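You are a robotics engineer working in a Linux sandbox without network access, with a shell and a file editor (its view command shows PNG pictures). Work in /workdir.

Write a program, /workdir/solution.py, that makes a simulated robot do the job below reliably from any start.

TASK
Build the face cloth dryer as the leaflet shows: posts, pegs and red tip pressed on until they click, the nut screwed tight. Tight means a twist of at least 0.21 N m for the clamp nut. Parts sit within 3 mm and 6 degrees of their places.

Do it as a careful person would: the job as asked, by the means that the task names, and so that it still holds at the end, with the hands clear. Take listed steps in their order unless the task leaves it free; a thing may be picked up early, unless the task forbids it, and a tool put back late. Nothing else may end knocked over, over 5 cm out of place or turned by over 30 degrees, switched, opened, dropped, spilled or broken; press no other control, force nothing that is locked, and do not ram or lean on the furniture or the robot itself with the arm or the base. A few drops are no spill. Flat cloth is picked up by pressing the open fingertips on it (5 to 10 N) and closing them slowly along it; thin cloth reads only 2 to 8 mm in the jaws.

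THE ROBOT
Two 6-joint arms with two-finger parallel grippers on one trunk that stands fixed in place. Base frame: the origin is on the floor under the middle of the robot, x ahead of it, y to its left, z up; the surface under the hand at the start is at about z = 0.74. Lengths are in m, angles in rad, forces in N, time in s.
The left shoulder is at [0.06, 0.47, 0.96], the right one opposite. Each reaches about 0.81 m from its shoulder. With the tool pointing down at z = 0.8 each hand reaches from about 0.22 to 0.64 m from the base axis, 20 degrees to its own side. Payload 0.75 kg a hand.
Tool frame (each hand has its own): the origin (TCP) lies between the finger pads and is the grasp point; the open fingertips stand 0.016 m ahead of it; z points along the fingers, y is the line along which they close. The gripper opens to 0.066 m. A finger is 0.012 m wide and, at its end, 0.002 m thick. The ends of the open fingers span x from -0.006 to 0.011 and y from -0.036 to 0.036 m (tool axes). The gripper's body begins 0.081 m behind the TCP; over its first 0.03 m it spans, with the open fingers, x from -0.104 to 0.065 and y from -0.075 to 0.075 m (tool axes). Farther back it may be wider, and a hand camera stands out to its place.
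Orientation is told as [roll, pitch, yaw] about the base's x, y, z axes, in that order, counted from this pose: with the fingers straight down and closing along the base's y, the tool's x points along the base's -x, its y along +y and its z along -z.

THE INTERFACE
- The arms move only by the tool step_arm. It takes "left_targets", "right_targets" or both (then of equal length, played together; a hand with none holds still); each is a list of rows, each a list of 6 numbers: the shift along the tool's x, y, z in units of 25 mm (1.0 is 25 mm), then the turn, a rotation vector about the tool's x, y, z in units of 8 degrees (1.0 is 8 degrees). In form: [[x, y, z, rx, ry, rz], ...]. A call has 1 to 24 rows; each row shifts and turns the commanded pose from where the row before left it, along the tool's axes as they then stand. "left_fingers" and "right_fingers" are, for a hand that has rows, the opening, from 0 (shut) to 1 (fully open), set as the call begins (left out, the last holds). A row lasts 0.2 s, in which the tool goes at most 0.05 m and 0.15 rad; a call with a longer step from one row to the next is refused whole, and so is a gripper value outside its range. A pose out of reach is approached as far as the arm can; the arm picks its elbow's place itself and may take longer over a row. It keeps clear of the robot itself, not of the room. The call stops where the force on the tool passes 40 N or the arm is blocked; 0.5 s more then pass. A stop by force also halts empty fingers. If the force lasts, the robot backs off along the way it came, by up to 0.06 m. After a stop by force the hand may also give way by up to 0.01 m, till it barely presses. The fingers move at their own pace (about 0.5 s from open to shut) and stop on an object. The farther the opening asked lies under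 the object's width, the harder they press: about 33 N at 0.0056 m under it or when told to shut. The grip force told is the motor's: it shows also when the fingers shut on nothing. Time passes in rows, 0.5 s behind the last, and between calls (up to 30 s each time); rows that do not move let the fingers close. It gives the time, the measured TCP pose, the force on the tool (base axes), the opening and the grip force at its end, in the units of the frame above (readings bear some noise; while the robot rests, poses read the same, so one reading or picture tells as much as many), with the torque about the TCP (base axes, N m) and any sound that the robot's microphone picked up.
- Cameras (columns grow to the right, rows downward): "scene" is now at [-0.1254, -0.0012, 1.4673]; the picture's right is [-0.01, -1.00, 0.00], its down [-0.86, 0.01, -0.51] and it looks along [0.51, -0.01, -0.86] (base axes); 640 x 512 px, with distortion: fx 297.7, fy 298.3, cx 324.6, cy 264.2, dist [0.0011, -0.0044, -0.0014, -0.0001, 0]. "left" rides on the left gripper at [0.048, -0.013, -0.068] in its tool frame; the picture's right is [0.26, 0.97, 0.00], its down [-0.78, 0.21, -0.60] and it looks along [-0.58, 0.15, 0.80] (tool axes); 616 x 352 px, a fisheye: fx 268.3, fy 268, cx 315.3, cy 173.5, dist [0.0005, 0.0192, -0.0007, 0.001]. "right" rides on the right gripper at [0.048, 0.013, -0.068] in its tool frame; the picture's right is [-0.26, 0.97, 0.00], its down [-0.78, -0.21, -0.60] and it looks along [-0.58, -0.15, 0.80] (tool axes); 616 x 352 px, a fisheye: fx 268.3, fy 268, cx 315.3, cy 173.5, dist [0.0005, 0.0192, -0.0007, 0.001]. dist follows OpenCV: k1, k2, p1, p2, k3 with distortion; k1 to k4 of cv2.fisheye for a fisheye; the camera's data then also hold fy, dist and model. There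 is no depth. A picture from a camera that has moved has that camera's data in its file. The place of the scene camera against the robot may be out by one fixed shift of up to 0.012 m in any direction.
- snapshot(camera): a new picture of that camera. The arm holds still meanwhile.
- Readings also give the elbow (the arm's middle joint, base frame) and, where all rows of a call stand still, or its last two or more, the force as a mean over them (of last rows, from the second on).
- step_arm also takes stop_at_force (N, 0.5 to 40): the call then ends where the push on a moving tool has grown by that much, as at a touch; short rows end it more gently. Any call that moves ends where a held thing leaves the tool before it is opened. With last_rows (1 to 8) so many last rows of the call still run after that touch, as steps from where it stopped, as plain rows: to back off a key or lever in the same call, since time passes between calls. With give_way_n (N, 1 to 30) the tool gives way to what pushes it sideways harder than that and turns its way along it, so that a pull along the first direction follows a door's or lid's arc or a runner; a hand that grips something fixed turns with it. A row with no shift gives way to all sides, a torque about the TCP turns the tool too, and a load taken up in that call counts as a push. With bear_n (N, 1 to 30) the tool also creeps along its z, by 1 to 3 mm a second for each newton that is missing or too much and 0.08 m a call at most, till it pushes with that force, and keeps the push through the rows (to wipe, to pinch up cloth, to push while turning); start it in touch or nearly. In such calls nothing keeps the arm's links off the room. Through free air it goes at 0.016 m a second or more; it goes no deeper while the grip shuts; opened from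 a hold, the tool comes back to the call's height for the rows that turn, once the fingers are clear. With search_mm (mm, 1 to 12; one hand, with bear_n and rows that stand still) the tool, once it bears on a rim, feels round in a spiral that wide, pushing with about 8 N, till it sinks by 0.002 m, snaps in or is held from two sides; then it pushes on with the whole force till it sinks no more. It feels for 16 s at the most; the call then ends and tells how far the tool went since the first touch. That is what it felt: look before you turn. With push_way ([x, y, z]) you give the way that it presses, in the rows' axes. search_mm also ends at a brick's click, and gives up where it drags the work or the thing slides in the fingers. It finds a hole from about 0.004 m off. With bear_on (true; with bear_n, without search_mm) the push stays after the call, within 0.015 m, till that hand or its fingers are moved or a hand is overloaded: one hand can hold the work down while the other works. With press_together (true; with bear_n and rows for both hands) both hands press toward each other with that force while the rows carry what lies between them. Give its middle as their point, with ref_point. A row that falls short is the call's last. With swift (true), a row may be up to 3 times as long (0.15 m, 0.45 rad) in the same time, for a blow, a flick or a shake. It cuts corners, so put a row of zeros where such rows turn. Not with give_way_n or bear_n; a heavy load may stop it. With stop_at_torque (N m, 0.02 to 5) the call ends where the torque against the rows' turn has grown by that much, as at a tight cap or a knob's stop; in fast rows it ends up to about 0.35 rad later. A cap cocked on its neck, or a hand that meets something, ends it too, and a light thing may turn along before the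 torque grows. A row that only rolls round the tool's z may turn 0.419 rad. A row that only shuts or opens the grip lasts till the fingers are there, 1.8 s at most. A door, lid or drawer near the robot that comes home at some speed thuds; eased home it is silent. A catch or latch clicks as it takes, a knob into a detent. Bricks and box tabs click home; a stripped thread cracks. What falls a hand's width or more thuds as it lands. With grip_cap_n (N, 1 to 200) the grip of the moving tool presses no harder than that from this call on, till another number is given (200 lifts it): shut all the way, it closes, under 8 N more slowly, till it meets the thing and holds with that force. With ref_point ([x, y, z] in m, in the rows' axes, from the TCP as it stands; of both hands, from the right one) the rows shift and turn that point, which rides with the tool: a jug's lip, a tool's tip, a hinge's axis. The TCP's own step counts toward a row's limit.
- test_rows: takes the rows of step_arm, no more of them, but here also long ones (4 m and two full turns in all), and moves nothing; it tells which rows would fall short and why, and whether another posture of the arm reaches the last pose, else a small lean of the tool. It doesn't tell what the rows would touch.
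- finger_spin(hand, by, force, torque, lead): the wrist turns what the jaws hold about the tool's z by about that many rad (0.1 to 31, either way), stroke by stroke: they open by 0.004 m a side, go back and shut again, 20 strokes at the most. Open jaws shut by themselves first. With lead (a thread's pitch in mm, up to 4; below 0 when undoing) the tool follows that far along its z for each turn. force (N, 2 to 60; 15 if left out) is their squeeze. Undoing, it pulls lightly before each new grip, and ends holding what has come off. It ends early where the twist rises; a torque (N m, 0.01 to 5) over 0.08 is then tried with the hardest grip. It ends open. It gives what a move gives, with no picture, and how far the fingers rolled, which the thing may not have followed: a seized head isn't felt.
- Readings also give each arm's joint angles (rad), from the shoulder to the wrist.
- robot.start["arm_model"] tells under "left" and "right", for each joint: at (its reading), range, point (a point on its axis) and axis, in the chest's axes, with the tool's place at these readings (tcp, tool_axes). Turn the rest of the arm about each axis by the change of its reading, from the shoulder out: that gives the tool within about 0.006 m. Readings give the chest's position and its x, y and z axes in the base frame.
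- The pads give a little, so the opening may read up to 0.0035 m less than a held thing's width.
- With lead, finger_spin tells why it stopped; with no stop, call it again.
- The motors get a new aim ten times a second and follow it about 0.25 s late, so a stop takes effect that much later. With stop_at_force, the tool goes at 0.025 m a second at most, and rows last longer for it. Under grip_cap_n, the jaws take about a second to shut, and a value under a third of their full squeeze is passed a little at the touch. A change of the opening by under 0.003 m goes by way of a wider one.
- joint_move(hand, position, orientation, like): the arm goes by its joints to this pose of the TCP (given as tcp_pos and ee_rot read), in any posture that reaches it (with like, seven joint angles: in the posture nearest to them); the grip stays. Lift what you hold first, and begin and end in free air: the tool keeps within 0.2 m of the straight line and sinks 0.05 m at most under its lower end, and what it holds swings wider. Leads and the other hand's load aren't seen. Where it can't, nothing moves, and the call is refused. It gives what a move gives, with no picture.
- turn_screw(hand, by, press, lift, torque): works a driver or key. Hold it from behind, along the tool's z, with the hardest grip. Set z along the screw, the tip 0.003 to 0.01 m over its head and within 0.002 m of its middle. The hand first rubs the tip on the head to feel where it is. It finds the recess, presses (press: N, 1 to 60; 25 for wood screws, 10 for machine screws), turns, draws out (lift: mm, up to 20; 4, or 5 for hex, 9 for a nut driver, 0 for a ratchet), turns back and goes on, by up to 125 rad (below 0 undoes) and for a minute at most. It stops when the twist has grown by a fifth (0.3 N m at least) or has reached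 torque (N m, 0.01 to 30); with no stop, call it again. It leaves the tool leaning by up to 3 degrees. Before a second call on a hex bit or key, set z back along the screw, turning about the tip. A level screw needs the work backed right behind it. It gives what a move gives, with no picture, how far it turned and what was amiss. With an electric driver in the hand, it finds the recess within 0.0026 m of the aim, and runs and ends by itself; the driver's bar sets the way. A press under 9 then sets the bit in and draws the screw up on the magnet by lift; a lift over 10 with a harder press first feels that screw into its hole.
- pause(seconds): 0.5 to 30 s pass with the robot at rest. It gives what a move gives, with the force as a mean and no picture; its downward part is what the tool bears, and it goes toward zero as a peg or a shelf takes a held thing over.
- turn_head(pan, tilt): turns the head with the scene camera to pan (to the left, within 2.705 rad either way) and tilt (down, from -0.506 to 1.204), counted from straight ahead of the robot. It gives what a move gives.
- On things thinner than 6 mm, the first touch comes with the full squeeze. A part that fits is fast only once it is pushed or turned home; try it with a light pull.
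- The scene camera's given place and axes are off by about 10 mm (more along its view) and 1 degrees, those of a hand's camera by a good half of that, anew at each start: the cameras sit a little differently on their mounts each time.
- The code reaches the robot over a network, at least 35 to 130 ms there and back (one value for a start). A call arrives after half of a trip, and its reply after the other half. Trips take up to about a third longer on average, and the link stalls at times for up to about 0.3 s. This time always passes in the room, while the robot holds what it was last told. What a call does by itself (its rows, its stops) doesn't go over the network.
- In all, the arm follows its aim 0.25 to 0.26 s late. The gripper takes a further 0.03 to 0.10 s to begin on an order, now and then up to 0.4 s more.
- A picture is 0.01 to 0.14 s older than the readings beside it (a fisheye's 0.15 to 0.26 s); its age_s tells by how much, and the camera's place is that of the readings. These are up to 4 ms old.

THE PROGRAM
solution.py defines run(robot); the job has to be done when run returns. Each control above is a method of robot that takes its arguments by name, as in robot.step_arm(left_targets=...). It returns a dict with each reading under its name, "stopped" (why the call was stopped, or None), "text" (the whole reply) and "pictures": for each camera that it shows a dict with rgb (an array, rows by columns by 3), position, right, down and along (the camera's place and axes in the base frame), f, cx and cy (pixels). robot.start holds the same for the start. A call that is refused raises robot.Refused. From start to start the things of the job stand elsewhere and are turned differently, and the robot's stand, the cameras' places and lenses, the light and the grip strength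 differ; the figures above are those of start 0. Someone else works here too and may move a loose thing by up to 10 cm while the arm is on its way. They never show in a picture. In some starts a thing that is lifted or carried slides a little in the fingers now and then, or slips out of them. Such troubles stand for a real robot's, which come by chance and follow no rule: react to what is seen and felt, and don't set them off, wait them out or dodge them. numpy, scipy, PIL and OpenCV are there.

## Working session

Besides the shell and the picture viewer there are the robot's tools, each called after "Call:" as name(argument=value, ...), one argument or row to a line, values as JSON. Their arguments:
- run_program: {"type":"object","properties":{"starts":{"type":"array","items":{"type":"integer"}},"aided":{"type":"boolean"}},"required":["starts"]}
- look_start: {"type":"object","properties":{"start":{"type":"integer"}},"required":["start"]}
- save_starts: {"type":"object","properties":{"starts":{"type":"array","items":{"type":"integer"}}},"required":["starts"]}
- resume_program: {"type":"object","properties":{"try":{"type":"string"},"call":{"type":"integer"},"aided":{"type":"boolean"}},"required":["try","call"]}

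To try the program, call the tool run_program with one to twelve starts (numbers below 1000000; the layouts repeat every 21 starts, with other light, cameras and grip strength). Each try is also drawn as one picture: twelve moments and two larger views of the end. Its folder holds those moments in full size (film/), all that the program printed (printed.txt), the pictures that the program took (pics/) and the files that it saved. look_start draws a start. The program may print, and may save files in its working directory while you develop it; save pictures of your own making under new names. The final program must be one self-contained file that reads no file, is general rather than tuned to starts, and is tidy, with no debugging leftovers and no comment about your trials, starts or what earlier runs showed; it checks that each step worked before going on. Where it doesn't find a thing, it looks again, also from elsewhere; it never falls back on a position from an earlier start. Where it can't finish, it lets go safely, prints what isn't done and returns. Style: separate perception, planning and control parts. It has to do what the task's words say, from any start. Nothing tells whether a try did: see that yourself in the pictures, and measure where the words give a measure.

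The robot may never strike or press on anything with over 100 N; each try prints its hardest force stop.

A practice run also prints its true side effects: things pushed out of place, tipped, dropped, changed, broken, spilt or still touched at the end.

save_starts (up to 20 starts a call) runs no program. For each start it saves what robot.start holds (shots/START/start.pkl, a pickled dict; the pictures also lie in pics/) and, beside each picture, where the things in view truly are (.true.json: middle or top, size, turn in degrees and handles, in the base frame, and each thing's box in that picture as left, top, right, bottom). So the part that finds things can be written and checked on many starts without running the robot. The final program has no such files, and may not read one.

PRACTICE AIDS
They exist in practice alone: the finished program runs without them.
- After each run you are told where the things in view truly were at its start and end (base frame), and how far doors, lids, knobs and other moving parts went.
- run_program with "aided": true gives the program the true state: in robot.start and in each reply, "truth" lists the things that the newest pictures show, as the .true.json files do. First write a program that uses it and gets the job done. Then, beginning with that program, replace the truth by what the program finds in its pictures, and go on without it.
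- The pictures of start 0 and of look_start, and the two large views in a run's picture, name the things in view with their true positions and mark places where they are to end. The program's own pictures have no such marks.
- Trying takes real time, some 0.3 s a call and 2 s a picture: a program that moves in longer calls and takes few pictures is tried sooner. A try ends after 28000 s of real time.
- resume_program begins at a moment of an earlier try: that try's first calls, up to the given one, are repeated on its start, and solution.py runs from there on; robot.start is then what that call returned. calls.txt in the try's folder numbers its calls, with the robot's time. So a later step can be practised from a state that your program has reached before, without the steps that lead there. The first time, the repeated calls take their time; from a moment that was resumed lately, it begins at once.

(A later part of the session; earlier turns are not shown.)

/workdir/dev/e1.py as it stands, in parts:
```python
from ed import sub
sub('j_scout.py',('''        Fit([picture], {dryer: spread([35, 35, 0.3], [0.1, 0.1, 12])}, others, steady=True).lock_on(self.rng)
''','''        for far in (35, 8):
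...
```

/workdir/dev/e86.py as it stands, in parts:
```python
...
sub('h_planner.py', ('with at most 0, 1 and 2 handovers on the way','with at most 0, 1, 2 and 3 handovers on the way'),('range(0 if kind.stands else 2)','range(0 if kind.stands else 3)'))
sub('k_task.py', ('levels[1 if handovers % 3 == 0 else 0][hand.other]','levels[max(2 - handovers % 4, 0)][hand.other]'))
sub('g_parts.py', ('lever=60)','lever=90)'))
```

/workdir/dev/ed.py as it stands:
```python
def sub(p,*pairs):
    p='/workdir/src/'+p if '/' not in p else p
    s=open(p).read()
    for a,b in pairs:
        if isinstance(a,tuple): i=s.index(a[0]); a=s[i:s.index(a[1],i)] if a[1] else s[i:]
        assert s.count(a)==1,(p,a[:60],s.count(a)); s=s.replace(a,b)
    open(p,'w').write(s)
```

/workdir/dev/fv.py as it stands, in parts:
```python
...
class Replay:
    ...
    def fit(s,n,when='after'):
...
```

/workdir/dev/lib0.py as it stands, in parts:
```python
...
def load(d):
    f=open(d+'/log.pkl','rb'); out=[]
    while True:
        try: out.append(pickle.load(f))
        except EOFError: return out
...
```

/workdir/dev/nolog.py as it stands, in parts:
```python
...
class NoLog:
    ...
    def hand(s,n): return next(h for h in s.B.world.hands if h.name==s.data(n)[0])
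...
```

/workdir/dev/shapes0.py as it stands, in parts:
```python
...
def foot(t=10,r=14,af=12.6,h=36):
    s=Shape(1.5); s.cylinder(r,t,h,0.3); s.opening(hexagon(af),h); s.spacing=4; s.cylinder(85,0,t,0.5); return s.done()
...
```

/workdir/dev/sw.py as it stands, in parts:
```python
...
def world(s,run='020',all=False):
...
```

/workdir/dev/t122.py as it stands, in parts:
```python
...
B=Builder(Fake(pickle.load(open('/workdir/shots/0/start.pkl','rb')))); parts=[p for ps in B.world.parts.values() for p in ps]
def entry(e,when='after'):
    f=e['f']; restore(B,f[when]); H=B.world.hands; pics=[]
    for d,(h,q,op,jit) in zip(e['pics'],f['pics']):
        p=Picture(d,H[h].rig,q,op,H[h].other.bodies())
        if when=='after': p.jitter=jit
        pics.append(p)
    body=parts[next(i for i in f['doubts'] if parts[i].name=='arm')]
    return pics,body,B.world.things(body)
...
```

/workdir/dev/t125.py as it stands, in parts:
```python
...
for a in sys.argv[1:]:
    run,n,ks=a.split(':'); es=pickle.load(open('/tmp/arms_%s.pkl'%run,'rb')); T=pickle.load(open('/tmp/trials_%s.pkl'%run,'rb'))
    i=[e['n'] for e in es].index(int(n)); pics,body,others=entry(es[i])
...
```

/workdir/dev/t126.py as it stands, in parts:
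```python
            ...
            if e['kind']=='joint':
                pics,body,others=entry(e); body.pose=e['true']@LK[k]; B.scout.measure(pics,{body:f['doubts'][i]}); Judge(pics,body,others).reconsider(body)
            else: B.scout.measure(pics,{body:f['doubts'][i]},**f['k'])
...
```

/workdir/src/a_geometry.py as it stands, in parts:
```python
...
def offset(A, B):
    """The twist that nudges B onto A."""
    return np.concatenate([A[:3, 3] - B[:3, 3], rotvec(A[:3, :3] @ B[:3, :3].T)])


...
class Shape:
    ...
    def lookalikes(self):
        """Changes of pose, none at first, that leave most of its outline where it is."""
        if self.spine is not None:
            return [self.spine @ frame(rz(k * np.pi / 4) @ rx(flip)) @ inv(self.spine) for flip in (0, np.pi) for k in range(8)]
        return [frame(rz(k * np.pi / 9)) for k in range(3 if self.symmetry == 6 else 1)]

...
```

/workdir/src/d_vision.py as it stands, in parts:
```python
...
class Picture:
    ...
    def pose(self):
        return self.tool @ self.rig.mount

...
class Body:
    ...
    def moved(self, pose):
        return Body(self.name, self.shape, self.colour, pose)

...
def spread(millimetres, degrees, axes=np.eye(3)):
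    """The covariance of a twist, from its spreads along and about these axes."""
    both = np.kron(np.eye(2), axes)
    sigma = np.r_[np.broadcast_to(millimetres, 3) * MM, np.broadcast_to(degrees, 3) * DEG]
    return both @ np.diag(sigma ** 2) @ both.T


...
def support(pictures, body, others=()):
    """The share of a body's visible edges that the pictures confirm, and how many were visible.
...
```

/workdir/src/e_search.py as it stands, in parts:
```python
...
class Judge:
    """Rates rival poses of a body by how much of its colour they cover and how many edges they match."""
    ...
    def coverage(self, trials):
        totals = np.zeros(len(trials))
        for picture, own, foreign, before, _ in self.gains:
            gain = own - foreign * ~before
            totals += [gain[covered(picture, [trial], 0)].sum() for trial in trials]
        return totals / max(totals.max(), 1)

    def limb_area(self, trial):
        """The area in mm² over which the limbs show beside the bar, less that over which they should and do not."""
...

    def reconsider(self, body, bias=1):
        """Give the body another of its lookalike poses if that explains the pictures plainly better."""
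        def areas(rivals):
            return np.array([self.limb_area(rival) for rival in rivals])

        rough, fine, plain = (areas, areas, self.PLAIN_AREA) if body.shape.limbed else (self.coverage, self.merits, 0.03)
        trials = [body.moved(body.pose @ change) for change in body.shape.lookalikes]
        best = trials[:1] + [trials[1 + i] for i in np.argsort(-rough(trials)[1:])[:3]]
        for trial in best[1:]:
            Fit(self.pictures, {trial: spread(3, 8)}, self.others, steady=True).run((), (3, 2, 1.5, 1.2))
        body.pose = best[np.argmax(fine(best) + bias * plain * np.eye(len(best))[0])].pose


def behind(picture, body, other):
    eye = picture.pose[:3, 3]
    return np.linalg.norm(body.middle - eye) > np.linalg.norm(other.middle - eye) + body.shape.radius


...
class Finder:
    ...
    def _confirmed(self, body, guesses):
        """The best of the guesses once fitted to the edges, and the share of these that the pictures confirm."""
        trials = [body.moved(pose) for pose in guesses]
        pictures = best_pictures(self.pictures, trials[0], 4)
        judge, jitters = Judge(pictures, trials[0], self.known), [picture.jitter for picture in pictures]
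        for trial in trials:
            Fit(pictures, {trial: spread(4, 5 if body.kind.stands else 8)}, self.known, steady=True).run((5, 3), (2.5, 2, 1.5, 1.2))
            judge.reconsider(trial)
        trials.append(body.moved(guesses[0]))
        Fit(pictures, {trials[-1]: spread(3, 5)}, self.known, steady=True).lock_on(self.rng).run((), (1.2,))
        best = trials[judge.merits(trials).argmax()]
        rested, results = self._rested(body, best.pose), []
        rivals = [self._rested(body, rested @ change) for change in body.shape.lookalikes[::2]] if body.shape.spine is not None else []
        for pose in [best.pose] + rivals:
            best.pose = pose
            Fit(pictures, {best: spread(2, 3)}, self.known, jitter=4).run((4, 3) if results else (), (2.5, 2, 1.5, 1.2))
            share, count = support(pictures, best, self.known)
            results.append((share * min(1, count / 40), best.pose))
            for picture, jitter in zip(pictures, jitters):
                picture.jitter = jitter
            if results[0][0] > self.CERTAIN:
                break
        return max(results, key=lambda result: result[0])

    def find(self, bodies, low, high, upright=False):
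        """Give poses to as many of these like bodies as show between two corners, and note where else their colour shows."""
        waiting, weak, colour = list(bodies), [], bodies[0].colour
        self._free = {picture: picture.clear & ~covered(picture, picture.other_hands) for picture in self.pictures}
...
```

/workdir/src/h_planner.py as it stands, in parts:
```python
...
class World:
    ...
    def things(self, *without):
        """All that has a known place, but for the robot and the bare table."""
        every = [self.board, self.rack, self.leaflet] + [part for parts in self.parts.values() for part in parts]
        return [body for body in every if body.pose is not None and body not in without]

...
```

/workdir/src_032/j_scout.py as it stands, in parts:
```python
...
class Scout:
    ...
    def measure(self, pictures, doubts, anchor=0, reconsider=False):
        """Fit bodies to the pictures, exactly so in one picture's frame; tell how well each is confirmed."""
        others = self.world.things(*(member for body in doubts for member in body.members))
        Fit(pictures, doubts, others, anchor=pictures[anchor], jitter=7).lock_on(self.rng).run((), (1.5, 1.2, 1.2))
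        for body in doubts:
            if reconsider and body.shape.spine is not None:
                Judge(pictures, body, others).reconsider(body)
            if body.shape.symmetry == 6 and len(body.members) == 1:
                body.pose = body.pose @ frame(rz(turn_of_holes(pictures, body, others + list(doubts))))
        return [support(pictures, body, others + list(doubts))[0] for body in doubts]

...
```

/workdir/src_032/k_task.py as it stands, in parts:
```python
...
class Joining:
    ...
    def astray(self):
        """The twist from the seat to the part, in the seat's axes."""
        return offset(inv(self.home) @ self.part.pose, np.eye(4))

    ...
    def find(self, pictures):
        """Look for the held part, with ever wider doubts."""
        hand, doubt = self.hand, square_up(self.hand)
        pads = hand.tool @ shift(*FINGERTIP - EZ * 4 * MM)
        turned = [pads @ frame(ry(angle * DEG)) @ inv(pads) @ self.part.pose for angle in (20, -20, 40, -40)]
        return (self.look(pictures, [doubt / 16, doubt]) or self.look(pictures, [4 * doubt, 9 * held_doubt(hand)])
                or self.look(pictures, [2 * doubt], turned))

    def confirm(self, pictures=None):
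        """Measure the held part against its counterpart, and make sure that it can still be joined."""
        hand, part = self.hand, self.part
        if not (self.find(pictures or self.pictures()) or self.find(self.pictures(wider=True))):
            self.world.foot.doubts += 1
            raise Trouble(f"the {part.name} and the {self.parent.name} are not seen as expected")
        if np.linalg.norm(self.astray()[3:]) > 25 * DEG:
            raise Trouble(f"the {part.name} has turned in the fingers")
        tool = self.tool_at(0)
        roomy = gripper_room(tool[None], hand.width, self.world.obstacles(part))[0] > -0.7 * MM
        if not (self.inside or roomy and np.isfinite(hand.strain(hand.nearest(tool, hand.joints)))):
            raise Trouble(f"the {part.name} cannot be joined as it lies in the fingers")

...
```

```bash
cd /workdir/dev; cat > t127.py <<'EOF'
from t122 import *
np.set_printoptions(linewidth=200,suppress=True)
sh=B.world.parts['arm'][0].shape; LK=sh.lookalikes[::2]
for a in sys.argv[1:]:
    run,n=a.split(':'); e=next(e for e in pickle.load(open('/tmp/arms_%s.pkl'%run,'rb')) if e['n']==int(n)); f=e['f']
    pics,body,others=entry(e); i=parts.index(body); body.pose=e['true']@LK[6]; r=B.scout.measure(pics,{body:f['doubts'][i]}); J=Judge(pics,body,others)
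    print(a,len(pics),np.round(r,2),fmt(offset(body.pose,e['true']@LK[6])),np.round([J.limb_area(body.moved(body.pose@c)) for c in sh.lookalikes]))
EOF
python t127.py 031_start19:610 031_start19:760 031_start19:544 031_start19:663 032_start48:518 032_start48:724 031_start33:711 032_start40:489 032_start57:684
cat > t128.py <<'EOF'
from fv import *
np.set_printoptions(linewidth=200,suppress=True)
R=Replay(sys.argv[1]); lo,hi=map(int,sys.argv[2:4]); last=None
for f in R.F:
    if lo<=f['n']<=hi and any(R.parts[i].name=='arm' for i in list(f['doubts'])[:1]):
        _,pics,bodies=R.fit(f); b=bodies[0]; others=R.B.world.things(b); J=Judge(pics,b,others); old=b.pose
        a=np.round([J.limb_area(b.moved(b.pose@c)) for c in b.shape.lookalikes[::2]]); J.reconsider(b)
        print(f['n'],len(pics),len(bodies),np.round(f['r'],2),a,fmt(offset(b.pose,old)))
EOF
python t128.py 032_start43 380 460; python t128.py 031_start16 520 600
```

```text
031_start19:610 2 [0.29] [ -0.9  -2.8 -17.3  -6.8   9.3  -0.9] [ 208.  -20.   -4.   -1.  -25.  -57. -114. -109.  -95.  -45. -181. -202.   74.  -99.  -54.  -23.]
031_start19:760 2 [0.51] [-0.  -1.7 -4.8  0.8  2.4 -0.9] [   5.  -18.  -47. -122. -120.  -87. -141. -168.  -80.  -28. -105. -145.   20.  -91.  -30.  -52.]
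031_start19:544 2 [0.59] [ 0.8  1.1  0.6 -1.2  0.1 -0.5] [  19.   18.    2.  -18. -139.  -28.  -10.  -16. -225.  -84.  -92. -117.    4.    3.  -35.  -38.]
031_start19:663 2 [0.43] [ 0.7  0.2  0.  -0.1 -0.1 -1.9] [  -9. -140. -184. -240. -227.    6.  -29.  -28. -122.   92.  125.  -21.   95.  -64. -156. -135.]
032_start48:518 2 [0.38] [ 0.3 -0.4 -0.1 -0.9  0.1  1.5] [  16. -100.  -76.  -81.  -36.  -20.  -31.   41. -125.  -75. -100.  116.   79. -135.  -85. -141.]
032_start48:724 2 [0.47] [-0.3 -1.9  1.1  1.  -0.1  0.4] [ -60.  -79.  -20.   -7.  -11.   -7.  -14.  -50.  -71.  -55. -112. -165.   -9.  -14.  -25.   -9.]
031_start33:711 2 [0.41] [-1.3  2.5 -0.3  0.2 -0.2 -1.6] [  63.   65.    4.  -31.  -86.  -66.    0.   13. -270. -234.  -36.   38.  153.  148.  -16. -175.]
032_start40:489 2 [0.37] [-1.7 -1.3  1.8  0.2 -0.1  0.7] [ -59.  -92.   -3.  -67.  -39.   -1.    0.  -72.  -26.   -1.   -2.   19.   48. -132.  -52.  -24.]
032_start57:684 2 [0.51] [-0.4  0.3  1.2  0.3  0.1  0.1] [ -68.  -21.  -13. -112. -134.  -93.  -42.  -33.  -45.  -76. -157.  -83.  -37. -109.  -45.  -32.]
381 2 2 [0.65 0.82] [ 132.  -26. -109.  -36. -142.  -82.  -12.   -4.] [0. 0. 0. 0. 0. 0.]
381 2 2 [0.74 0.87] [ 140.  -29. -103.  -47. -142.  -82.   -9.   -8.] [0. 0. 0. 0. 0. 0.]
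384 2 2 [0.78 0.81] [ 117.  -14.  -99.  -45. -133.  -82.  -25.  -21.] [0. 0. 0. 0. 0. 0.]
384 2 2 [0.76 0.81] [ 118.  -13.  -99.  -44. -134.  -81.  -26.  -22.] [0. 0. 0. 0. 0. 0.]
392 2 2 [0.73 0.71] [  21.  -69.  -96.  -34. -129.  -82.  -51.  -28.] [0. 0. 0. 0. 0. 0.]
392 2 2 [0.79 0.68] [  24.  -57.  -95.  -37. -128.  -86.  -43.  -33.] [0. 0. 0. 0. 0. 0.]
392 2 2 [0.77 0.7 ] [  24.  -59.  -95.  -38. -127.  -85.  -42.  -33.] [0. 0. 0. 0. 0. 0.]
396 2 2 [0.69 0.75] [  21. -150. -213. -163. -158. -122.  -46.  -62.] [0. 0. 0. 0. 0. 0.]
396 2 2 [0.67 0.75] [  23. -156. -215. -176. -157. -127.  -42.  -63.] [0. 0. 0. 0. 0. 0.]
399 1 1 [0.89] [  43.    0.  -45.    0. -141.  -19.  -23.   -2.] [0. 0. 0. 0. 0. 0.]
411 2 1 [0.9] [   0.  -70.   -2.  -45.  -47. -135.    0. -145.] [0. 0. 0. 0. 0. 0.]
423 2 1 [0.62] [  32. -105.   19. -169.  -69. -173.    9. -142.] [0. 0. 0. 0. 0. 0.]
438 2 1 [0.58] [   0. -192. -256. -263. -142.  -84.  -51.  -70.] [0. 0. 0. 0. 0. 0.]
449 2 2 [0.42 0.83] [ -30. -125. -200. -129. -113.  -32.   -6. -126.] [ -42.5  -82.8   -1.9   60.7  -32.3 -166. ]
449 2 2 [0.5  0.86] [ -40. -146. -207. -117. -111.  -29.    9. -146.] [-45.8 -83.2   6.8 157.8 -86.6   4.2]
452 2 2 [0.53 0.83] [ -49. -147. -208. -122. -114.  -30.    8. -146.] [ -45.7  -83.8    9.2 -157.9   86.1   -0.3]
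452 2 2 [0.47 0.84] [ -41. -145. -211. -115. -109.  -28.    7. -146.] [-46.  -83.5   9.9 157.7 -86.4   3.4]
521 2 2 [0.56 0.85] [ -48. -153.  -42. -160.  -40. -165.  -27. -165.] [ -43.7  -84.5    9.9 -159.4   83.3    0.8]
521 2 2 [0.61 0.83] [ -42. -147.  -41. -161.  -32. -162.  -28. -164.] [0. 0. 0. 0. 0. 0.]
530 2 2 [0.62 0.82] [  19. -126.  -51. -156.  -45. -161.   -4. -162.] [0. 0. 0. 0. 0. 0.]
530 2 2 [0.43 0.82] [   8. -115.  -33. -139.  -30. -162.  -50. -155.] [0. 0. 0. 0. 0. 0.]
530 2 2 [0.64 0.81] [  16. -162.  -35. -160.  -48. -165.   -7. -170.] [0. 0. 0. 0. 0. 0.]
534 2 2 [0.5  0.79] [  17. -217.  -46. -156.  -64. -165.  -23. -185.] [0. 0. 0. 0. 0. 0.]
534 2 2 [0.56 0.83] [  17. -241.  -41. -161.  -40. -163.  -18. -184.] [0. 0. 0. 0. 0. 0.]
537 1 1 [0.56] [ 67.  -7.   0. -25.   0.  -1.   7.   0.] [0. 0. 0. 0. 0. 0.]
539 2 1 [0.56] [ 175.  -45.    0.  -49.    0.  -97.   32. -141.] [0. 0. 0. 0. 0. 0.]
550 2 1 [0.3] [   2. -191. -136. -229. -134. -213.    7. -256.] [0. 0. 0. 0. 0. 0.]
559 2 1 [0.54] [  27.  -95.  -70. -235. -127. -211.   -8. -215.] [  7.1   5.7  -2.2 -78.5 100.4 -44.3]
574 2 1 [0.54] [  17. -219. -165. -280. -148. -156.   32. -133.] [0. 0. 0. 0. 0. 0.]
586 2 2 [0.6  0.79] [ -32.  -77.  -45.  -29. -133.  -54.   80.  -87.] [ 94.    2.1   6.3  -4.2 179.8   5.5]
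586 2 2 [0.52 0.79] [ -35.  -57.  -45.  -18. -133.  -55.   28.  -71.] [  95.9    3.2    6.2    6.8 -179.7   -5.7]
592 3 2 [0.44 0.77] [-127.  -99.  -41.  -69. -128.  -51.  137.  -88.] [ 92.7   5.3   9.6  -9.2 179.4   5.6]
592 3 2 [0.5  0.76] [-142. -102.  -42.  -74. -128.  -55.  127.  -93.] [ 93.8   2.7   9.9  -5.7 179.7   8.3]
600 2 2 [0.61 0.69] [   0. -100.  -26.  -22.  -99.    0.    0. -111.] [0. 0. 0. 0. 0. 0.]
600 2 2 [0.67 0.67] [   0. -109.  -24.  -19.  -99.    0.    0.  -92.] [0. 0. 0. 0. 0. 0.]
600 2 2 [0.65 0.68] [   0.  -81.  -26.  -18. -101.    0.    0.  -86.] [0. 0. 0. 0. 0. 0.]
```

```bash
cd /workdir/dev; python - <<'EOF'
from ed import sub
sub('e_search.py',
(('    def reconsider(self, body, bias=1):','def behind(picture'),'''    def _refitted(self, trials):
        for trial in trials:
            Fit(self.pictures, {trial: spread(3, 8)}, self.others, steady=True).run((), (3, 2, 1.5, 1.2))
        return trials

    def reconsider(self, body):
        """Give the body that one of its lookalike poses which explains the pictures best."""
        trials = [body.moved(body.pose @ change) for change in body.shape.lookalikes]
        best = trials[:1] + self._refitted([trials[1 + i] for i in np.argsort(-self.coverage(trials)[1:])[:3]])
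        body.pose = best[np.argmax(self.merits(best) + 0.03 * np.eye(len(best))[0])].pose

    def heed_limbs(self, body):
        """Give the body another of its lookalike poses only if its limbs plainly show so; tell whether they do."""
        trials = [body.moved(body.pose @ change) for change in body.shape.lookalikes]
        areas = np.array([self.limb_area(trial) for trial in trials])
        needed, areas[1::2] = max(areas[0] + self.PLAIN_AREA, -self.PLAIN_AREA), areas[1::2] - 40
        rivals = self._refitted([trials[1 + i] for i in np.argsort(-areas[1:])[:4] if areas[1 + i] > needed - 80])
        merits = {rival: area + 150 * support(self.pictures, rival, self.others)[0]
                  for rival, area in zip(rivals, map(self.limb_area, rivals)) if area > needed}
        body.pose = max(merits, key=merits.get, default=body).pose
        return bool(merits)


'''),
('''            if results[0][0] > self.CERTAIN:
                break
        return max(results, key=lambda result: result[0])
''','''            if results[0][0] > self.CERTAIN:
                break
        share, best.pose = max(results, key=lambda result: result[0])
        if body.shape.limbed:
            judge.heed_limbs(best)
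        return share, best.pose
'''))
sub('j_scout.py',('''            if reconsider and body.shape.spine is not None:
                Judge(pictures, body, others).reconsider(body)
''','''            if reconsider and body.shape.spine is not None:
                judge = Judge(pictures, body, others)
                judge.heed_limbs(body) if body.shape.limbed else judge.reconsider(body)
'''))
EOF
sed -i 's/Judge(pics,body,others).reconsider(body)/Judge(pics,body,others).heed_limbs(body)/' t126.py; sed -i 's/J.reconsider(b)/J.heed_limbs(b)/' t128.py
cat > e2e.sh <<'EOF'
ls /tmp/arms_*.pkl | xargs -n 10 -P 2 python t126.py; python - <<'E'
import pickle,glob
c={}
for f in glob.glob('/tmp/e2e_*.pkl'):
    for k,v in pickle.load(open(f,'rb')).items(): c.setdefault(k,[]).extend(v)
for k in sorted(c): print(k,sum(c[k]),len(c[k]))
E
EOF
time sh e2e.sh | cut -c1-60; python t128.py 032_start43 440 460; python t128.py 031_start16 520 595 | grep -v '0. 0. 0. 0. 0. 0.'
```

```text
  joint not recovered 031_start16 518 [np.True_, np.True_, n
  joint not recovered 032_start43 608 [np.True_, np.True_, n
  joint not recovered 032_start44 321 [np.True_, np.True_, n
  joint not recovered 031_start19 610 [np.True_, np.True_, n
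  joint not recovered 032_start46 723 [np.True_, np.False_, 
  joint not recovered 031_start19 760 [np.True_, np.True_, n
  joint not recovered 031_start19 544 [np.True_, np.False_, 
  joint not recovered 031_start19 663 [np.True_, np.True_, n
  joint not recovered 032_start47 487 [np.True_, np.True_, n
  joint not recovered 032_start48 518 [np.True_, np.True_, n
  joint not recovered 032_start48 724 [np.True_, np.True_, n
  joint not recovered 031_start33 711 [np.True_, np.True_, n
  joint not recovered 032_start49 680 [np.True_, np.True_, n
  joint not recovered 032_start49 524 [np.True_, np.True_, n
  joint not recovered 031_start35 657 [np.True_, np.True_, n
  joint not recovered 031_start36 625 [np.True_, np.True_, n
  joint not recovered 032_start54 759 [np.True_, np.True_, n
  joint not recovered 031_start36 471 [np.True_, np.False_, 
  joint not recovered 032_start40 489 [np.True_, np.True_, n
  joint not recovered 032_start57 684 [np.True_, np.True_, n
  joint not recovered 032_start40 574 [np.True_, np.True_, n
('joint', 0) 108 108
('joint', 4) 105 108
('joint', 6) 88 108
('look', 0) 117 117
('look', 4) 94 117
('look', 6) 101 117
('meet', 0) 107 107
('meet', 4) 68 107
('meet', 6) 67 107
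449 2 2 [0.42 0.83] [ -30. -125. -200. -129. -113.  -32.   -6. -126.] [ -46.9  -81.8   10.5 -156.1   89.3   -1.6]
449 2 2 [0.5  0.86] [ -40. -146. -207. -117. -111.  -29.    9. -146.] [-45.8 -83.2   6.8 157.8 -86.6   4.2]
452 2 2 [0.53 0.83] [ -49. -147. -208. -122. -114.  -30.    8. -146.] [ -45.7  -83.8    9.2 -157.9   86.1   -0.3]
452 2 2 [0.47 0.84] [ -41. -145. -211. -115. -109.  -28.    7. -146.] [-46.  -83.5   9.9 157.7 -86.4   3.4]
559 2 1 [0.54] [  27.  -95.  -70. -235. -127. -211.   -8. -215.] [  7.1   5.7  -2.2 -78.5 100.4 -44.3]
586 2 2 [0.6  0.79] [ -32.  -77.  -45.  -29. -133.  -54.   80.  -87.] [ 94.    2.1   6.3  -4.2 179.8   5.5]
586 2 2 [0.52 0.79] [ -35.  -57.  -45.  -18. -133.  -55.   28.  -71.] [  95.9    3.2    6.2    6.8 -179.7   -5.7]
592 3 2 [0.44 0.77] [-127.  -99.  -41.  -69. -128.  -51.  137.  -88.] [ 92.7   5.3   9.6  -9.2 179.4   5.6]
592 3 2 [0.5  0.76] [-142. -102.  -42.  -74. -128.  -55.  127.  -93.] [ 93.8   2.7   9.9  -5.7 179.7   8.3]
real	2m13.561s
user	4m13.053s
sys	0m2.101s
```

```bash
cd /workdir; cat src/i_control.py; sed -n 1,94p src/h_planner.py
```

```text
# ======================================================================
# Control: moving the arms and the fingers
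# ======================================================================

UPRIGHT = np.diag([-1.0, 1, -1])
CAMERA_PLACE = np.array([47.55, 12.6, -67.8]) * MM


def mirror(side):
    """The signs that turn the joint readings of an arm into its chain's angles."""
    return np.array([-1, 1, 1, -1, 1, -1]) if side == "left" else np.ones(6)


def tool_read(reading, side):
    turn = Rotation.from_euler("xyz", reading[side + "_ee_rot"]).as_matrix()
    return frame(turn @ UPRIGHT, reading[side + "_tcp_pos"])


def make_hands(start):
    hands = []
    for side, sign in (("left", -1), ("right", 1)):
        chain = Chain(np.add(start["chest position"], start["arm_model"][side]["point"][1]))
        mount = inv(tool_read(start, side)) @ camera_frame(start["pictures"][side])
        mount[:3, 3] = CAMERA_PLACE * [1, sign, 1]
        hands.append(Hand(side, Rig(mount, chain)))
    hands[0].other, hands[1].other = hands[1], hands[0]
    return hands


class Servo:
    """Drives one arm. Its joints are springs with friction: each stands still while its aim lies within a dead band."""

    ROW_SHIFT, ROW_TURN, ROW_ROLL = 0.044, 0.135, 0.4
    STIFFNESS = np.array([73, 250, 230, 57, 100, 6.5])
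    UNSTEADINESS = np.array([1.2, 2.5, 2.5, 1.8, 1.8, 1.8]) * 1e-3
    STRAIGHT_WRIST = 0.13

    def __init__(self, link, hand):
        self.link, self.hand, self.chain = link, hand, hand.rig.chain
        self.learnt = np.zeros((2, 6))
        self.forget_aim()

    def dead_band(self, q):
        """Aim less reading, for joints that go down (first row) and up (second row); the hand's weight shifts and widens it."""
        lever = self.chain.jacobian(q, apply(self.chain.tool(q), EZ * -0.1))[2]
        half = [1.5, 1, 8, 2, 2.5, 2] + np.abs(lever) * [0, 26, 0, 20, 0, 0]
        return (lever * [0, 41, 24, 60, 50, 0] + [-half, half]) * 1e-3 + self.learnt

    def _lead(self, q, going):
        """The aim that takes each joint to q as it goes down (-1), stands (0) or goes up (1)."""
        down, up = self.dead_band(q)
        return q + (up + down) / 2 + going * (up - down) / 2

    def forget_aim(self):
        """After a stop, the robot has set an aim of its own."""
        self.aim, self.aim_known = self._lead(self.hand.joints, 0), False

    def _jump(self, aim):
        """Set the aim by a move of the joints; False if that is refused."""
        T = self.chain.tool(aim)
        try:
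            reply = self.link.call("joint_move", hand=self.hand.name, position=T[:3, 3].tolist(),
                                   orientation=Rotation.from_matrix(T[:3, :3] @ UPRIGHT).as_euler("xyz").tolist(),
                                   like=np.insert(aim * mirror(self.hand.name), 2, 0).tolist())
        except self.link.robot.Refused:
            return False
        self.aim, self.aim_known = aim, True
        if reply["stopped"]:
            self.forget_aim()
        self.link.check_loads()
        return self.aim_known

    def _step(self, rows, opening=None, **options):
        """Tell why the rows were not all played, if so."""
        side = self.hand.name
        if opening is not None:
            options[side + "_fingers"] = float(np.clip(opening / WIDE_OPEN, 0, 1))
        reply = self.link.call("step_arm", **{side + "_targets": np.asarray(rows, float).tolist()}, **options)
        stopped = reply["stopped"] or ("out of reach" if "out of reach" in reply["text"] else None)
        if stopped:
            self.forget_aim()
        self.link.check_loads()
        return stopped

    def _play(self, aims, opening=None, **options):
        """Lead the aim through these postures in rows that are short enough; tell why it stopped, if it did."""
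        if not self.aim_known:
            self._jump(self.aim)
        poses = [self.chain.tool(self.aim)]
        for start, end in zip([self.aim] + list(aims), aims):
            for count in range(int(np.abs(end - start).max() / 0.2) + 1, 200):
                way = self.chain.links(np.linspace(start, end, count + 1))[2]
                steps = np.array([offset(a, b) for a, b in zip(way[1:], way)])
                if (np.linalg.norm(steps.reshape(-1, 2, 3), axis=2) < [self.ROW_SHIFT, self.ROW_TURN]).all():
                    break
            poses += list(way[1:])
        steps = [inv(a) @ b for a, b in zip(poses, poses[1:])]
        rows = [np.r_[step[:3, 3] / 0.025, rotvec(step[:3, :3]) / (8 * DEG)] for step in steps]
        self.aim = aims[-1]
        for first in range(0, len(rows), 24):
            stopped = self._step(rows[first:first + 24], None if first else opening, **options)
            if stopped:
                return stopped
        return None

    def _glide(self, aim, opening):
        """Lead the aim straight to a posture; by the joints while the wrist is too straight for rows."""
        start, way = self.aim, aim - self.aim
        enter, leave = np.sort((np.array([-1, 1]) * self.STRAIGHT_WRIST - start[4]) / (way[4] or 1e-9)).clip(0, 1)
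        if enter == leave:
            return self._play([aim] * 2, opening)
        stopped = self._play([start + enter * way], opening) if enter or opening is not None else None
        for share in np.linspace(enter, leave, int((leave - enter) * np.abs(way).max() / 0.5) + 2)[1:]:
            if not stopped and not self._jump(start + share * way):
                stopped = self._play([start + share * way]) if self.aim_known else "a move of the joints failed"
        return stopped or (self._play([aim] * 2) if leave < 1 else None)

    def follow(self, path, opening=None):
        """Go along a path of postures through free air; tell why it stopped, if it did."""
        self.learnt *= 0.5
        for before, q in zip([self.hand.joints] + path, path):
            stopped, opening = self._glide(self._lead(q, np.sign(q - before)), opening), None
            if stopped:
                return stopped
        return None

    def _postures(self, tools):
        postures = [self.hand.joints]
        for tool in tools:
            postures.append(self.hand.toward(tool, postures[-1]))
        return np.array(postures)

    def line(self, goal, step=0.012, opening=None, force=(0, 0, 0)):
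        """Move the tool straight to a frame, perhaps bearing with a force meanwhile; tell why it stopped, if it did."""
        hand = self.hand
        twist = offset(goal, hand.tool)
        count = int(max(np.linalg.norm(twist[:3]) / step, np.linalg.norm(twist[3:]) / 0.1)) + 1
        postures = self._postures([nudge(hand.tool, twist * i / count) for i in range(1, count + 1)])
        going = np.clip(np.diff(postures, axis=0) * count / 2e-3, -1, 1)
        aims = [self._lead(q, sense) + force @ self.chain.jacobian(q, self.chain.tool(q)[:3, 3])[:3] / self.STIFFNESS
                for q, sense in zip(postures[1:], going)]
        return self._play(aims + aims[-1:], opening)

    def _correction(self, goal, tolerance, point):
        """The joints' steps toward a frame, and the miss in units of the tolerance along x, y and z of the base.

        A joint that moves brings in its own unsteadiness, so only those move that gain more than that.
        """
        hand, weights = self.hand, 1 / np.r_[tolerance, [0.9 * DEG] * 3]
        miss = weights * np.r_[apply(goal, point) - apply(hand.tool, point), offset(goal, hand.tool)[3:]]
        effects = weights[:, None] * self.chain.jacobian(hand.joints, apply(hand.tool, point))
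        moving = np.array(list(product((0, 1), repeat=6)))
        steps = np.linalg.pinv(effects * moving[:, None], rcond=3e-3) @ miss * moving
        left = ((steps @ effects.T - miss) ** 2).sum(1) + moving @ ((effects * self.UNSTEADINESS) ** 2).sum(0)
        return steps[1 + left[1:].argmin()], np.linalg.norm(miss)

    def settle(self, goal, tolerance, tries=3, point=FINGERTIP):
        """In free air, correct until a point of the tool is where the goal puts it, and learn the dead bands meanwhile."""
        for _ in range(tries):
            step, miss = self._correction(goal, tolerance, point)
            if miss < 1:
                break
            q, going = self.hand.joints + step, np.sign(step)
            aim = self._lead(q, going)
            if not self._jump(aim) and self._play([aim] * 2):
                raise Trouble(f"the {self.hand.name} hand is blocked")
            self.learnt += np.clip(q - self.hand.joints, -0.012, 0.012) * (0.45 * np.abs(going) + np.outer([-0.1, 0.1], going))

    def touch(self, goal, tolerance, point):
        """Make a short, exact move that may end in a light touch."""
        step, _ = self._correction(goal, tolerance, point)
        return self._play([self._lead(self.hand.joints + share * step, np.sign(step)) for share in (0.5, 1, 1)])

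    def press(self, point, forces, ways, tool=None):
        """Push through a point with one force after another, by aiming past a tool frame or the present one.

        Each force comes with the way in which the work may yield, and the joints' friction is made up for along that way.
        """
        q = self.hand.joints if tool is None else self._postures([tool])[1]
        effects = self.chain.jacobian(q, point)
        going = np.clip(ways @ np.linalg.pinv(effects, rcond=1e-2)[:, :3].T / 0.7, -1, 1)
        return self._play(self._lead(q, going) + forces @ effects[:3] / self.STIFFNESS)

    def relax(self):
        """Take the strain out of an arm that is held by what it grips or touches."""
        self._play([self._lead(self.hand.joints, 0)] * 2)

    def roll(self, angle, step=ROW_ROLL, **options):
        """Turn the wrist about the tool's axis; tell why it stopped, if it did."""
        if not self.aim_known:
            self._jump(self.aim)
        count = min(int(abs(angle) / step) + 1, 23)
        self.aim = self.aim + [0, 0, 0, 0, 0, angle]
        return self._step([[0, 0, 0, 0, 0, angle / count / (8 * DEG)]] * count + [[0] * 6], **options)

    @property
    def torque(self):
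        """The torque felt against a roll of the wrist."""
        return -self.hand.tool[:3, 2] @ self.link.reading[self.hand.name + "_wrist_torque"]

    def twist(self, torque):
        """Turn on about the tool's axis in small steps; tell whether the work then withstands about that torque."""
        roll, felt = np.eye(6)[5], [0.0] * 2
        aim = self._lead(self.hand.joints, roll)
        for _ in range(22):
            aim = aim + roll * (max(1.15 * torque - felt[-1], 0) / self.STIFFNESS[5] + 0.015 * (felt[-1] < 0.7 * torque))
            self._play([aim] * 3)
            felt.append(self.torque)
            note("  twist %.3f %.3f %.1f" % (felt[-1], self.hand.joints[5], self.hand.opening / MM))
            if np.mean(felt[-3:]) > torque:
                return True
        return np.mean(felt[-6:]) > 0.9 * torque

    def fingers(self, opening, **options):
        self._step(np.zeros((1, 6)), opening, **options)


class Link:
    """Passes calls to the robot and keeps the hands' state in step with its readings.

    The tool's reading is steadier than those of the joints, but has a constant bias, which the
    camera's place that comes with a picture is free of.
    """

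    def __init__(self, robot, hands):
        self.robot, self.hands, self.reading = robot, hands, robot.start
        self.clicks = 0
        self.biases = {hand: [] for hand in hands}
        for hand in hands:
            self._learn_bias(hand, robot.start["pictures"][hand.name])

    def _update(self, hand, tool):
        angles = np.delete(self.reading[hand.name + "_joint angles"], 2) * mirror(hand.name)
        exact = hand.rig.chain.nearest(tool, angles)
        hand.joints = exact if np.isfinite(exact).all() else angles
        hand.opening = self.reading[hand.name + "_opening"]
        if hand.load:
            hand.load.pose = hand.tool @ inv(hand.grip)

    def _learn_bias(self, hand, data):
        tool = camera_frame(data) @ inv(hand.rig.nominal_mount)
        self.biases[hand].append((tool_read(self.reading, hand.name) - tool)[:3, 3])
        self._update(hand, tool)

    def _listen(self, reply):
        sounds = str(reply.get("heard"))
        self.clicks += sounds.count("snap") + sounds.count("click") - sounds.count("pop")
        return reply

    def call(self, control, **arguments):
        self.reading = reply = getattr(self.robot, control)(**arguments)
        self._listen(reply)
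        note("     ", control, extra(reply)) if extra(reply) else None
        for hand in self.hands:
            self._update(hand, shift(*-np.median(self.biases[hand], 0)) @ tool_read(reply, hand.name))
        return reply

    def check_loads(self):
        for hand in self.hands:
            if hand.load and hand.opening < hand.width - 6 * MM:
                part, hand.load = hand.load, None
                part.lose()
                raise Trouble(f"the {part.name} slipped out of the {hand.name} hand")

    def picture(self, hand):
        data = self._listen(self.robot.snapshot(camera=hand.name))["pictures"][hand.name]
        self._learn_bias(hand, data)
        return Picture(data, hand.rig, hand.joints, hand.opening, hand.other.bodies())

    def scene_picture(self, rig=None):
        data = self._listen(self.robot.snapshot(camera="scene"))["pictures"]["scene"]
        arms = [body for hand in self.hands for body in hand.bodies()]
        return Picture(data, rig or Rig(camera_frame(data)), other_hands=arms)


class Mover:
    """Takes the arms through free air, round the things and round each other."""

    def __init__(self, link, world, rng):
        self.world, self.rng = world, rng
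        self.servos = {hand: Servo(link, hand) for hand in world.hands}

    def _get_clear(self, hand, obstacles):
        """Draw a hand back or up if that gives it more room."""
        tools = np.array([shift(z=up) @ hand.tool @ shift(z=-back) for up, back in ((0, 0), (0, 0.03), (0.03, 0), (0.03, 0.03), (0.07, 0))])
        postures = np.nan_to_num(hand.nearest(tools, hand.joints))
        best = np.where(np.isfinite(hand.strain(postures)), hand.room(postures, obstacles, 12 * MM), -1).argmax()
        if best:
            self.servos[hand].line(tools[best])

    def _plan(self, hand, goal, opening, obstacles, may_send_away):
        """A free path, and whether the fingers may take their opening at once."""
        if may_send_away:
            self.make_room(hand, [goal], 15 * MM)
        remedies = [lambda: self.rest(hand.other)] * may_send_away
        remedies += [lambda: self._get_clear(hand, obstacles + hand.other.bodies())] + [lambda: self.rest(hand)] * (goal is not hand.rest)
        while True:
            present, path = hand.opening, None
            at_once = opening is not None and (opening < present or hand.room(hand.joints[None], obstacles, 0.04)[0] > 0.03)
            hand.opening = max(opening, present) if at_once else present
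            for strict in (True, False):
                path = path or find_path(hand, goal, obstacles + hand.other.bodies(), self.world.front_edge, self.rng, strict)
            hand.opening = present
            if path:
                return path, at_once
            if not remedies:
                raise Trouble(f"there is no free way for the {hand.name} arm")
            remedies.pop(0)()

    def travel(self, hand, goal, opening=None, also_avoid=(), may_send_away=True):
        for _ in range(3):
            path, at_once = self._plan(hand, goal, opening, self.world.obstacles(hand.load) + list(also_avoid), may_send_away)
            stopped = self.servos[hand].follow(path, opening if at_once else None)
            if not stopped:
                if opening is not None and not at_once:
                    self.servos[hand].fingers(opening)
                return
        raise Trouble(f"the {hand.name} arm stopped on its way: {stopped}")

    def rest(self, hand):
        if np.abs(hand.joints - hand.rest).max() > 0.1:
            self.travel(hand, hand.rest, may_send_away=False)

    def make_room(self, hand, postures, margin=25 * MM):
        """Send the other arm to rest if it is near any of these postures."""
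        if hand.room(np.array(postures), hand.other.bodies()).min() < margin:
            self.rest(hand.other)


# ======================================================================
# Planning: grasps, routes, places and viewpoints
# ======================================================================

class Trouble(Exception):
    """A step did not go as planned."""


class World:
    """What is known of the table and of the things on it."""

    def __init__(self, hands):
        self.hands, self.parts = hands, make_parts()
        self.height = 0.74
        self.stand = Body("robot's stand", slab_shape(-300, 190, -700, 700, -300, 0), pose=shift(z=0.85))
        self.table = Body("table", slab_shape(0, 900, 0, 1800, -60, 0))
        self.wall = Body("wall", slab_shape(-700, 900, -200, -30, -100, 900))
        self.neighbour = Body("next table", slab_shape(0, 900, 1270, 1800, 0, 110))
        self.set_table(shift(0.25, -0.59, self.height))
        self.board, self.rack = Body("board", board_shape(), "wood"), Body("rack", rack_shape(), "wood")
        self.leaflet = Body("leaflet", leaflet_shape(), "white")
        self.foot = self.parts["foot"][0]
        self.surveyed = self.foot_placed = False
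        self.imagined = []

    def set_table(self, corner):
        """Place the table by its near right corner, with the wall on its right and the next table on its left."""
        self.table.pose = self.wall.pose = self.neighbour.pose = corner
        self.front_edge = corner[0, 3] + corner[0, 1] * (-0.1 - corner[1, 3])

    def things(self, *without):
        """All that has a known place, but for the robot and the bare table."""
        every = [self.board, self.rack, self.leaflet] + [part for parts in self.parts.values() for part in parts]
        return [body for body in every if body.pose is not None and body not in without]

    def obstacles(self, *without):
        return [self.table, self.stand, self.wall, self.neighbour] + self.imagined + self.things(*without)

    def finished(self, site):
        """The bodies of the dryer as it will stand at this site, by name."""
        bodies = {"foot": [self.foot.moved(frame(self.foot.pose[:3, :3], site))]}
        for name, under, seats in STEPS:
            bodies[name] = [self.parts[name][0].moved(parent.pose @ seat) for parent in bodies[under] for seat in seats]
        return bodies

    @contextmanager
    def imagining(self, dryer, name):
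        """Take the dryer as an obstacle, as far as it will be built when the last part of this name is fetched."""
        names = list(dryer)[:list(dryer).index(name) + (len(dryer[name]) > 1)]
        self.imagined = [body for earlier in names for body in dryer[earlier]]
        try:
            yield
        finally:
            self.imagined = []

    def built(self):
        return [self.foot] + [part for parts in self.parts.values() for part in parts if part.parent]

    def above(self, part):
        """A part of the dryer and all that it carries."""
        return [part] + [body for other in self.built() if other.parent is part for body in self.above(other)]

    def correct(self, part, pose):
        """Give a part of the dryer a new pose. What it carries follows, and a post draws along what is under it."""
        twist, upper = offset(pose, part.pose), self.above(part)
        change = nudge(shift(*part.pose[:3, 3]), twist) @ shift(*-part.pose[:3, 3])
        drawn = shift(*twist[:3] * (part.name != "arm"))
        for body in self.built():
            body.pose = (change if body in upper else drawn) @ body.pose

    def straighten(self):
        """Set the crown upright, and its arms and pegs on their seats but for their swing."""
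        post, hub = (self.parts[name][0] for name in ("threaded post", "hub"))
        self.correct(post, frame(turn_onto(post.pose[:3, 2], EZ), hub.middle) @ shift(*-hub.middle) @ post.pose)
        for part in self.parts["arm"] + self.parts["peg"]:
            if part.parent:
                seat = part.parent.pose @ part.seat
                part.pose = seat @ frame(rz(np.clip(offset(part.pose, seat)[5], -0.08, 0.08)))

    def open_steps(self):
        """The leaflet's steps that are not done: the part's name, and the free places for it."""
        steps = []
        for name, under, seats in STEPS:
            places = [(parent, seat) for parent in self.parts[under] for seat in seats if not any(
                part.parent is parent and np.allclose(part.seat[:3, 3], seat[:3, 3], atol=MM) for part in self.parts[name])]
            steps += [(name, places)] if places else []
        return steps

    def loose(self, *without):
        return [body for body in self.things(self.foot, *without) if isinstance(body, Part) and not body.parent]
```

```bash
cd /workdir/dev; python - <<'EOF'
from ed import sub
sub('k_task.py',
('''        if not (self.find(pictures or self.pictures()) or self.find(self.pictures(wider=True))):
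            self.world.foot.doubts += 1
''','''        pictures = pictures or self.pictures()
        found = self.find(pictures)
        if not found:
            pictures = self.pictures(wider=True)
            found = self.find(pictures)
        if part.shape.limbed and self.astray()[2] > self.kind.entry and Judge(pictures, part, self.world.things()).heed_limbs(part):
            hand.grip = inv(part.pose) @ hand.tool
        elif not found:
            self.world.foot.doubts += 1
'''))
EOF
python - <<'EOF'
import re,glob,numpy as np
rows=[]
for f in sorted(glob.glob('/workdir/runs/03[12]_*/notes.txt')):
    L=open(f).read().split('\n'); tag=f.split('/')[3][:3]+'_'+f.split('/')[3][9:]
    for i,l in enumerate(L):
        m=re.search(r'\[(\d+) .*meet (\w+) ([\d.]+) \[(.*)\]',l)
        if not m: continue
        nxt=[x for x in L[i+1:i+12] if 'joint_move' not in x]
        g=next((re.search(r'grip (\w+) (\w+) miss \[(.*)\] width ([\d.]+)/([\d.]+)',x) for x in nxt[:3] if ' grip ' in x),None)
        if not g: continue
        after=[]
        for x in L[i+1:i+14]:
            if re.search(r' meet | joint \[| pick ',x): break
            if '!!' in x or 'thud' in x: after.append(x.split(']',1)[1].strip()[:60])
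        rows.append((m.group(2),tag,m.group(1),float(m.group(3)),np.array(g.group(3).split(),float),float(g.group(4)),float(g.group(5)),after))
for name in ('arm','peg'):
    R=[r for r in rows if r[0]==name]; M=np.array([r[4] for r in R]); print(name,len(R),'miss mean',M.mean(0).round(2),'sd',M.std(0).round(2),'bad',sum(bool(r[7]) for r in R))
    for r in R:
        if r[7] or np.abs(r[4]).max()>2.4 or abs(r[5]-r[6])>2.5: print(' ',*r[1:])
EOF
```

```text
arm 123 miss mean [-0.01  0.01 -0.26] sd [0.9  0.87 1.07] bad 8
  031_19 730 0.61 [ 1.2  0.7 -3. ] 9.0 8.6 []
  031_33 912 0.6 [-0.7 -1.4 -0.7] 8.7 8.6 ['!! trying again: there is no free way for the right arm']
  032_44 453 0.7 [-1.5 -0.8 -6. ] 0.1 8.6 []
  032_44 458 0.51 [-1.5 -0.8 -6. ] 0.1 8.6 ['!! trying again: the fingers missed the arm']
  032_44 474 0.88 [-2.9  2.  -0.2] 0.0 8.6 ['!! trying again: the fingers missed the arm']
  032_44 737 0.74 [ 0.5 -2.8  0.5] 9.0 9.9 []
  032_46 522 0.63 [-0.6  1.3  1.5] 0.0 8.6 ['!! trying again: the fingers missed the arm']
  032_47 474 0.71 [ 4.6  2.2 -1.1] 8.8 8.6 []
  032_47 574 0.65 [-2.7 -2.   0.7] 9.0 8.6 []
  032_48 388 0.68 [-0.4 -0.4 -0.5] 0.1 8.6 ['!! trying again: the fingers missed the arm']
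  032_48 402 0.68 [-0.  -0.4 -0.1] 8.8 8.6 ["step_arm ['heard: thud', 'stopped in row 7 (left hand): the ", '!! trying again: the arm slipped out of the left hand']
  032_49 493 0.67 [ 1.4 -0.1 -1. ] 0.1 8.6 ['!! trying again: the fingers missed the arm']
  032_49 502 0.61 [ 0.8 -0.3 -0.6] 0.0 8.6 ['!! trying again: the fingers missed the arm']
  032_54 673 0.67 [ 2.5 -1.7 -0.5] 9.2 8.6 []
peg 107 miss mean [-0.09 -0.16 -0.29] sd [0.94 0.83 0.85] bad 5
  031_17 1027 0.63 [ 0.2  0.8 -0.6] 29.5 30.3 ['!! a view is left out: there is no free way for the left arm']
  031_34 962 0.78 [0.6 0.9 0.4] 28.8 30.3 ['!! a view is left out: there is no free way for the left arm']
  032_45 970 0.65 [-0.6  0.7  0.4] 29.2 30.3 ['!! a view is left out: there is no free way for the right ar']
  032_45 1021 0.69 [ 0.2 -1.9 -2.8] 29.1 30.3 ["step_arm ['heard: thud, thud', 'stopped in row 1 (left hand)", '!! trying again: the peg slipped out of the left hand']
  032_46 1259 0.56 [-3.9  0.1 -2.4] 8.8 9.8 []
  032_47 1198 0.68 [-3.5 -0.7  0.5] 8.6 9.8 []
  032_48 1087 0.58 [-2.1 -2.8 -2.8] 29.5 30.3 ['!! trying again: the peg slipped out of the left hand', "step_arm ['heard: thud, thud, thud, thud']"]
```

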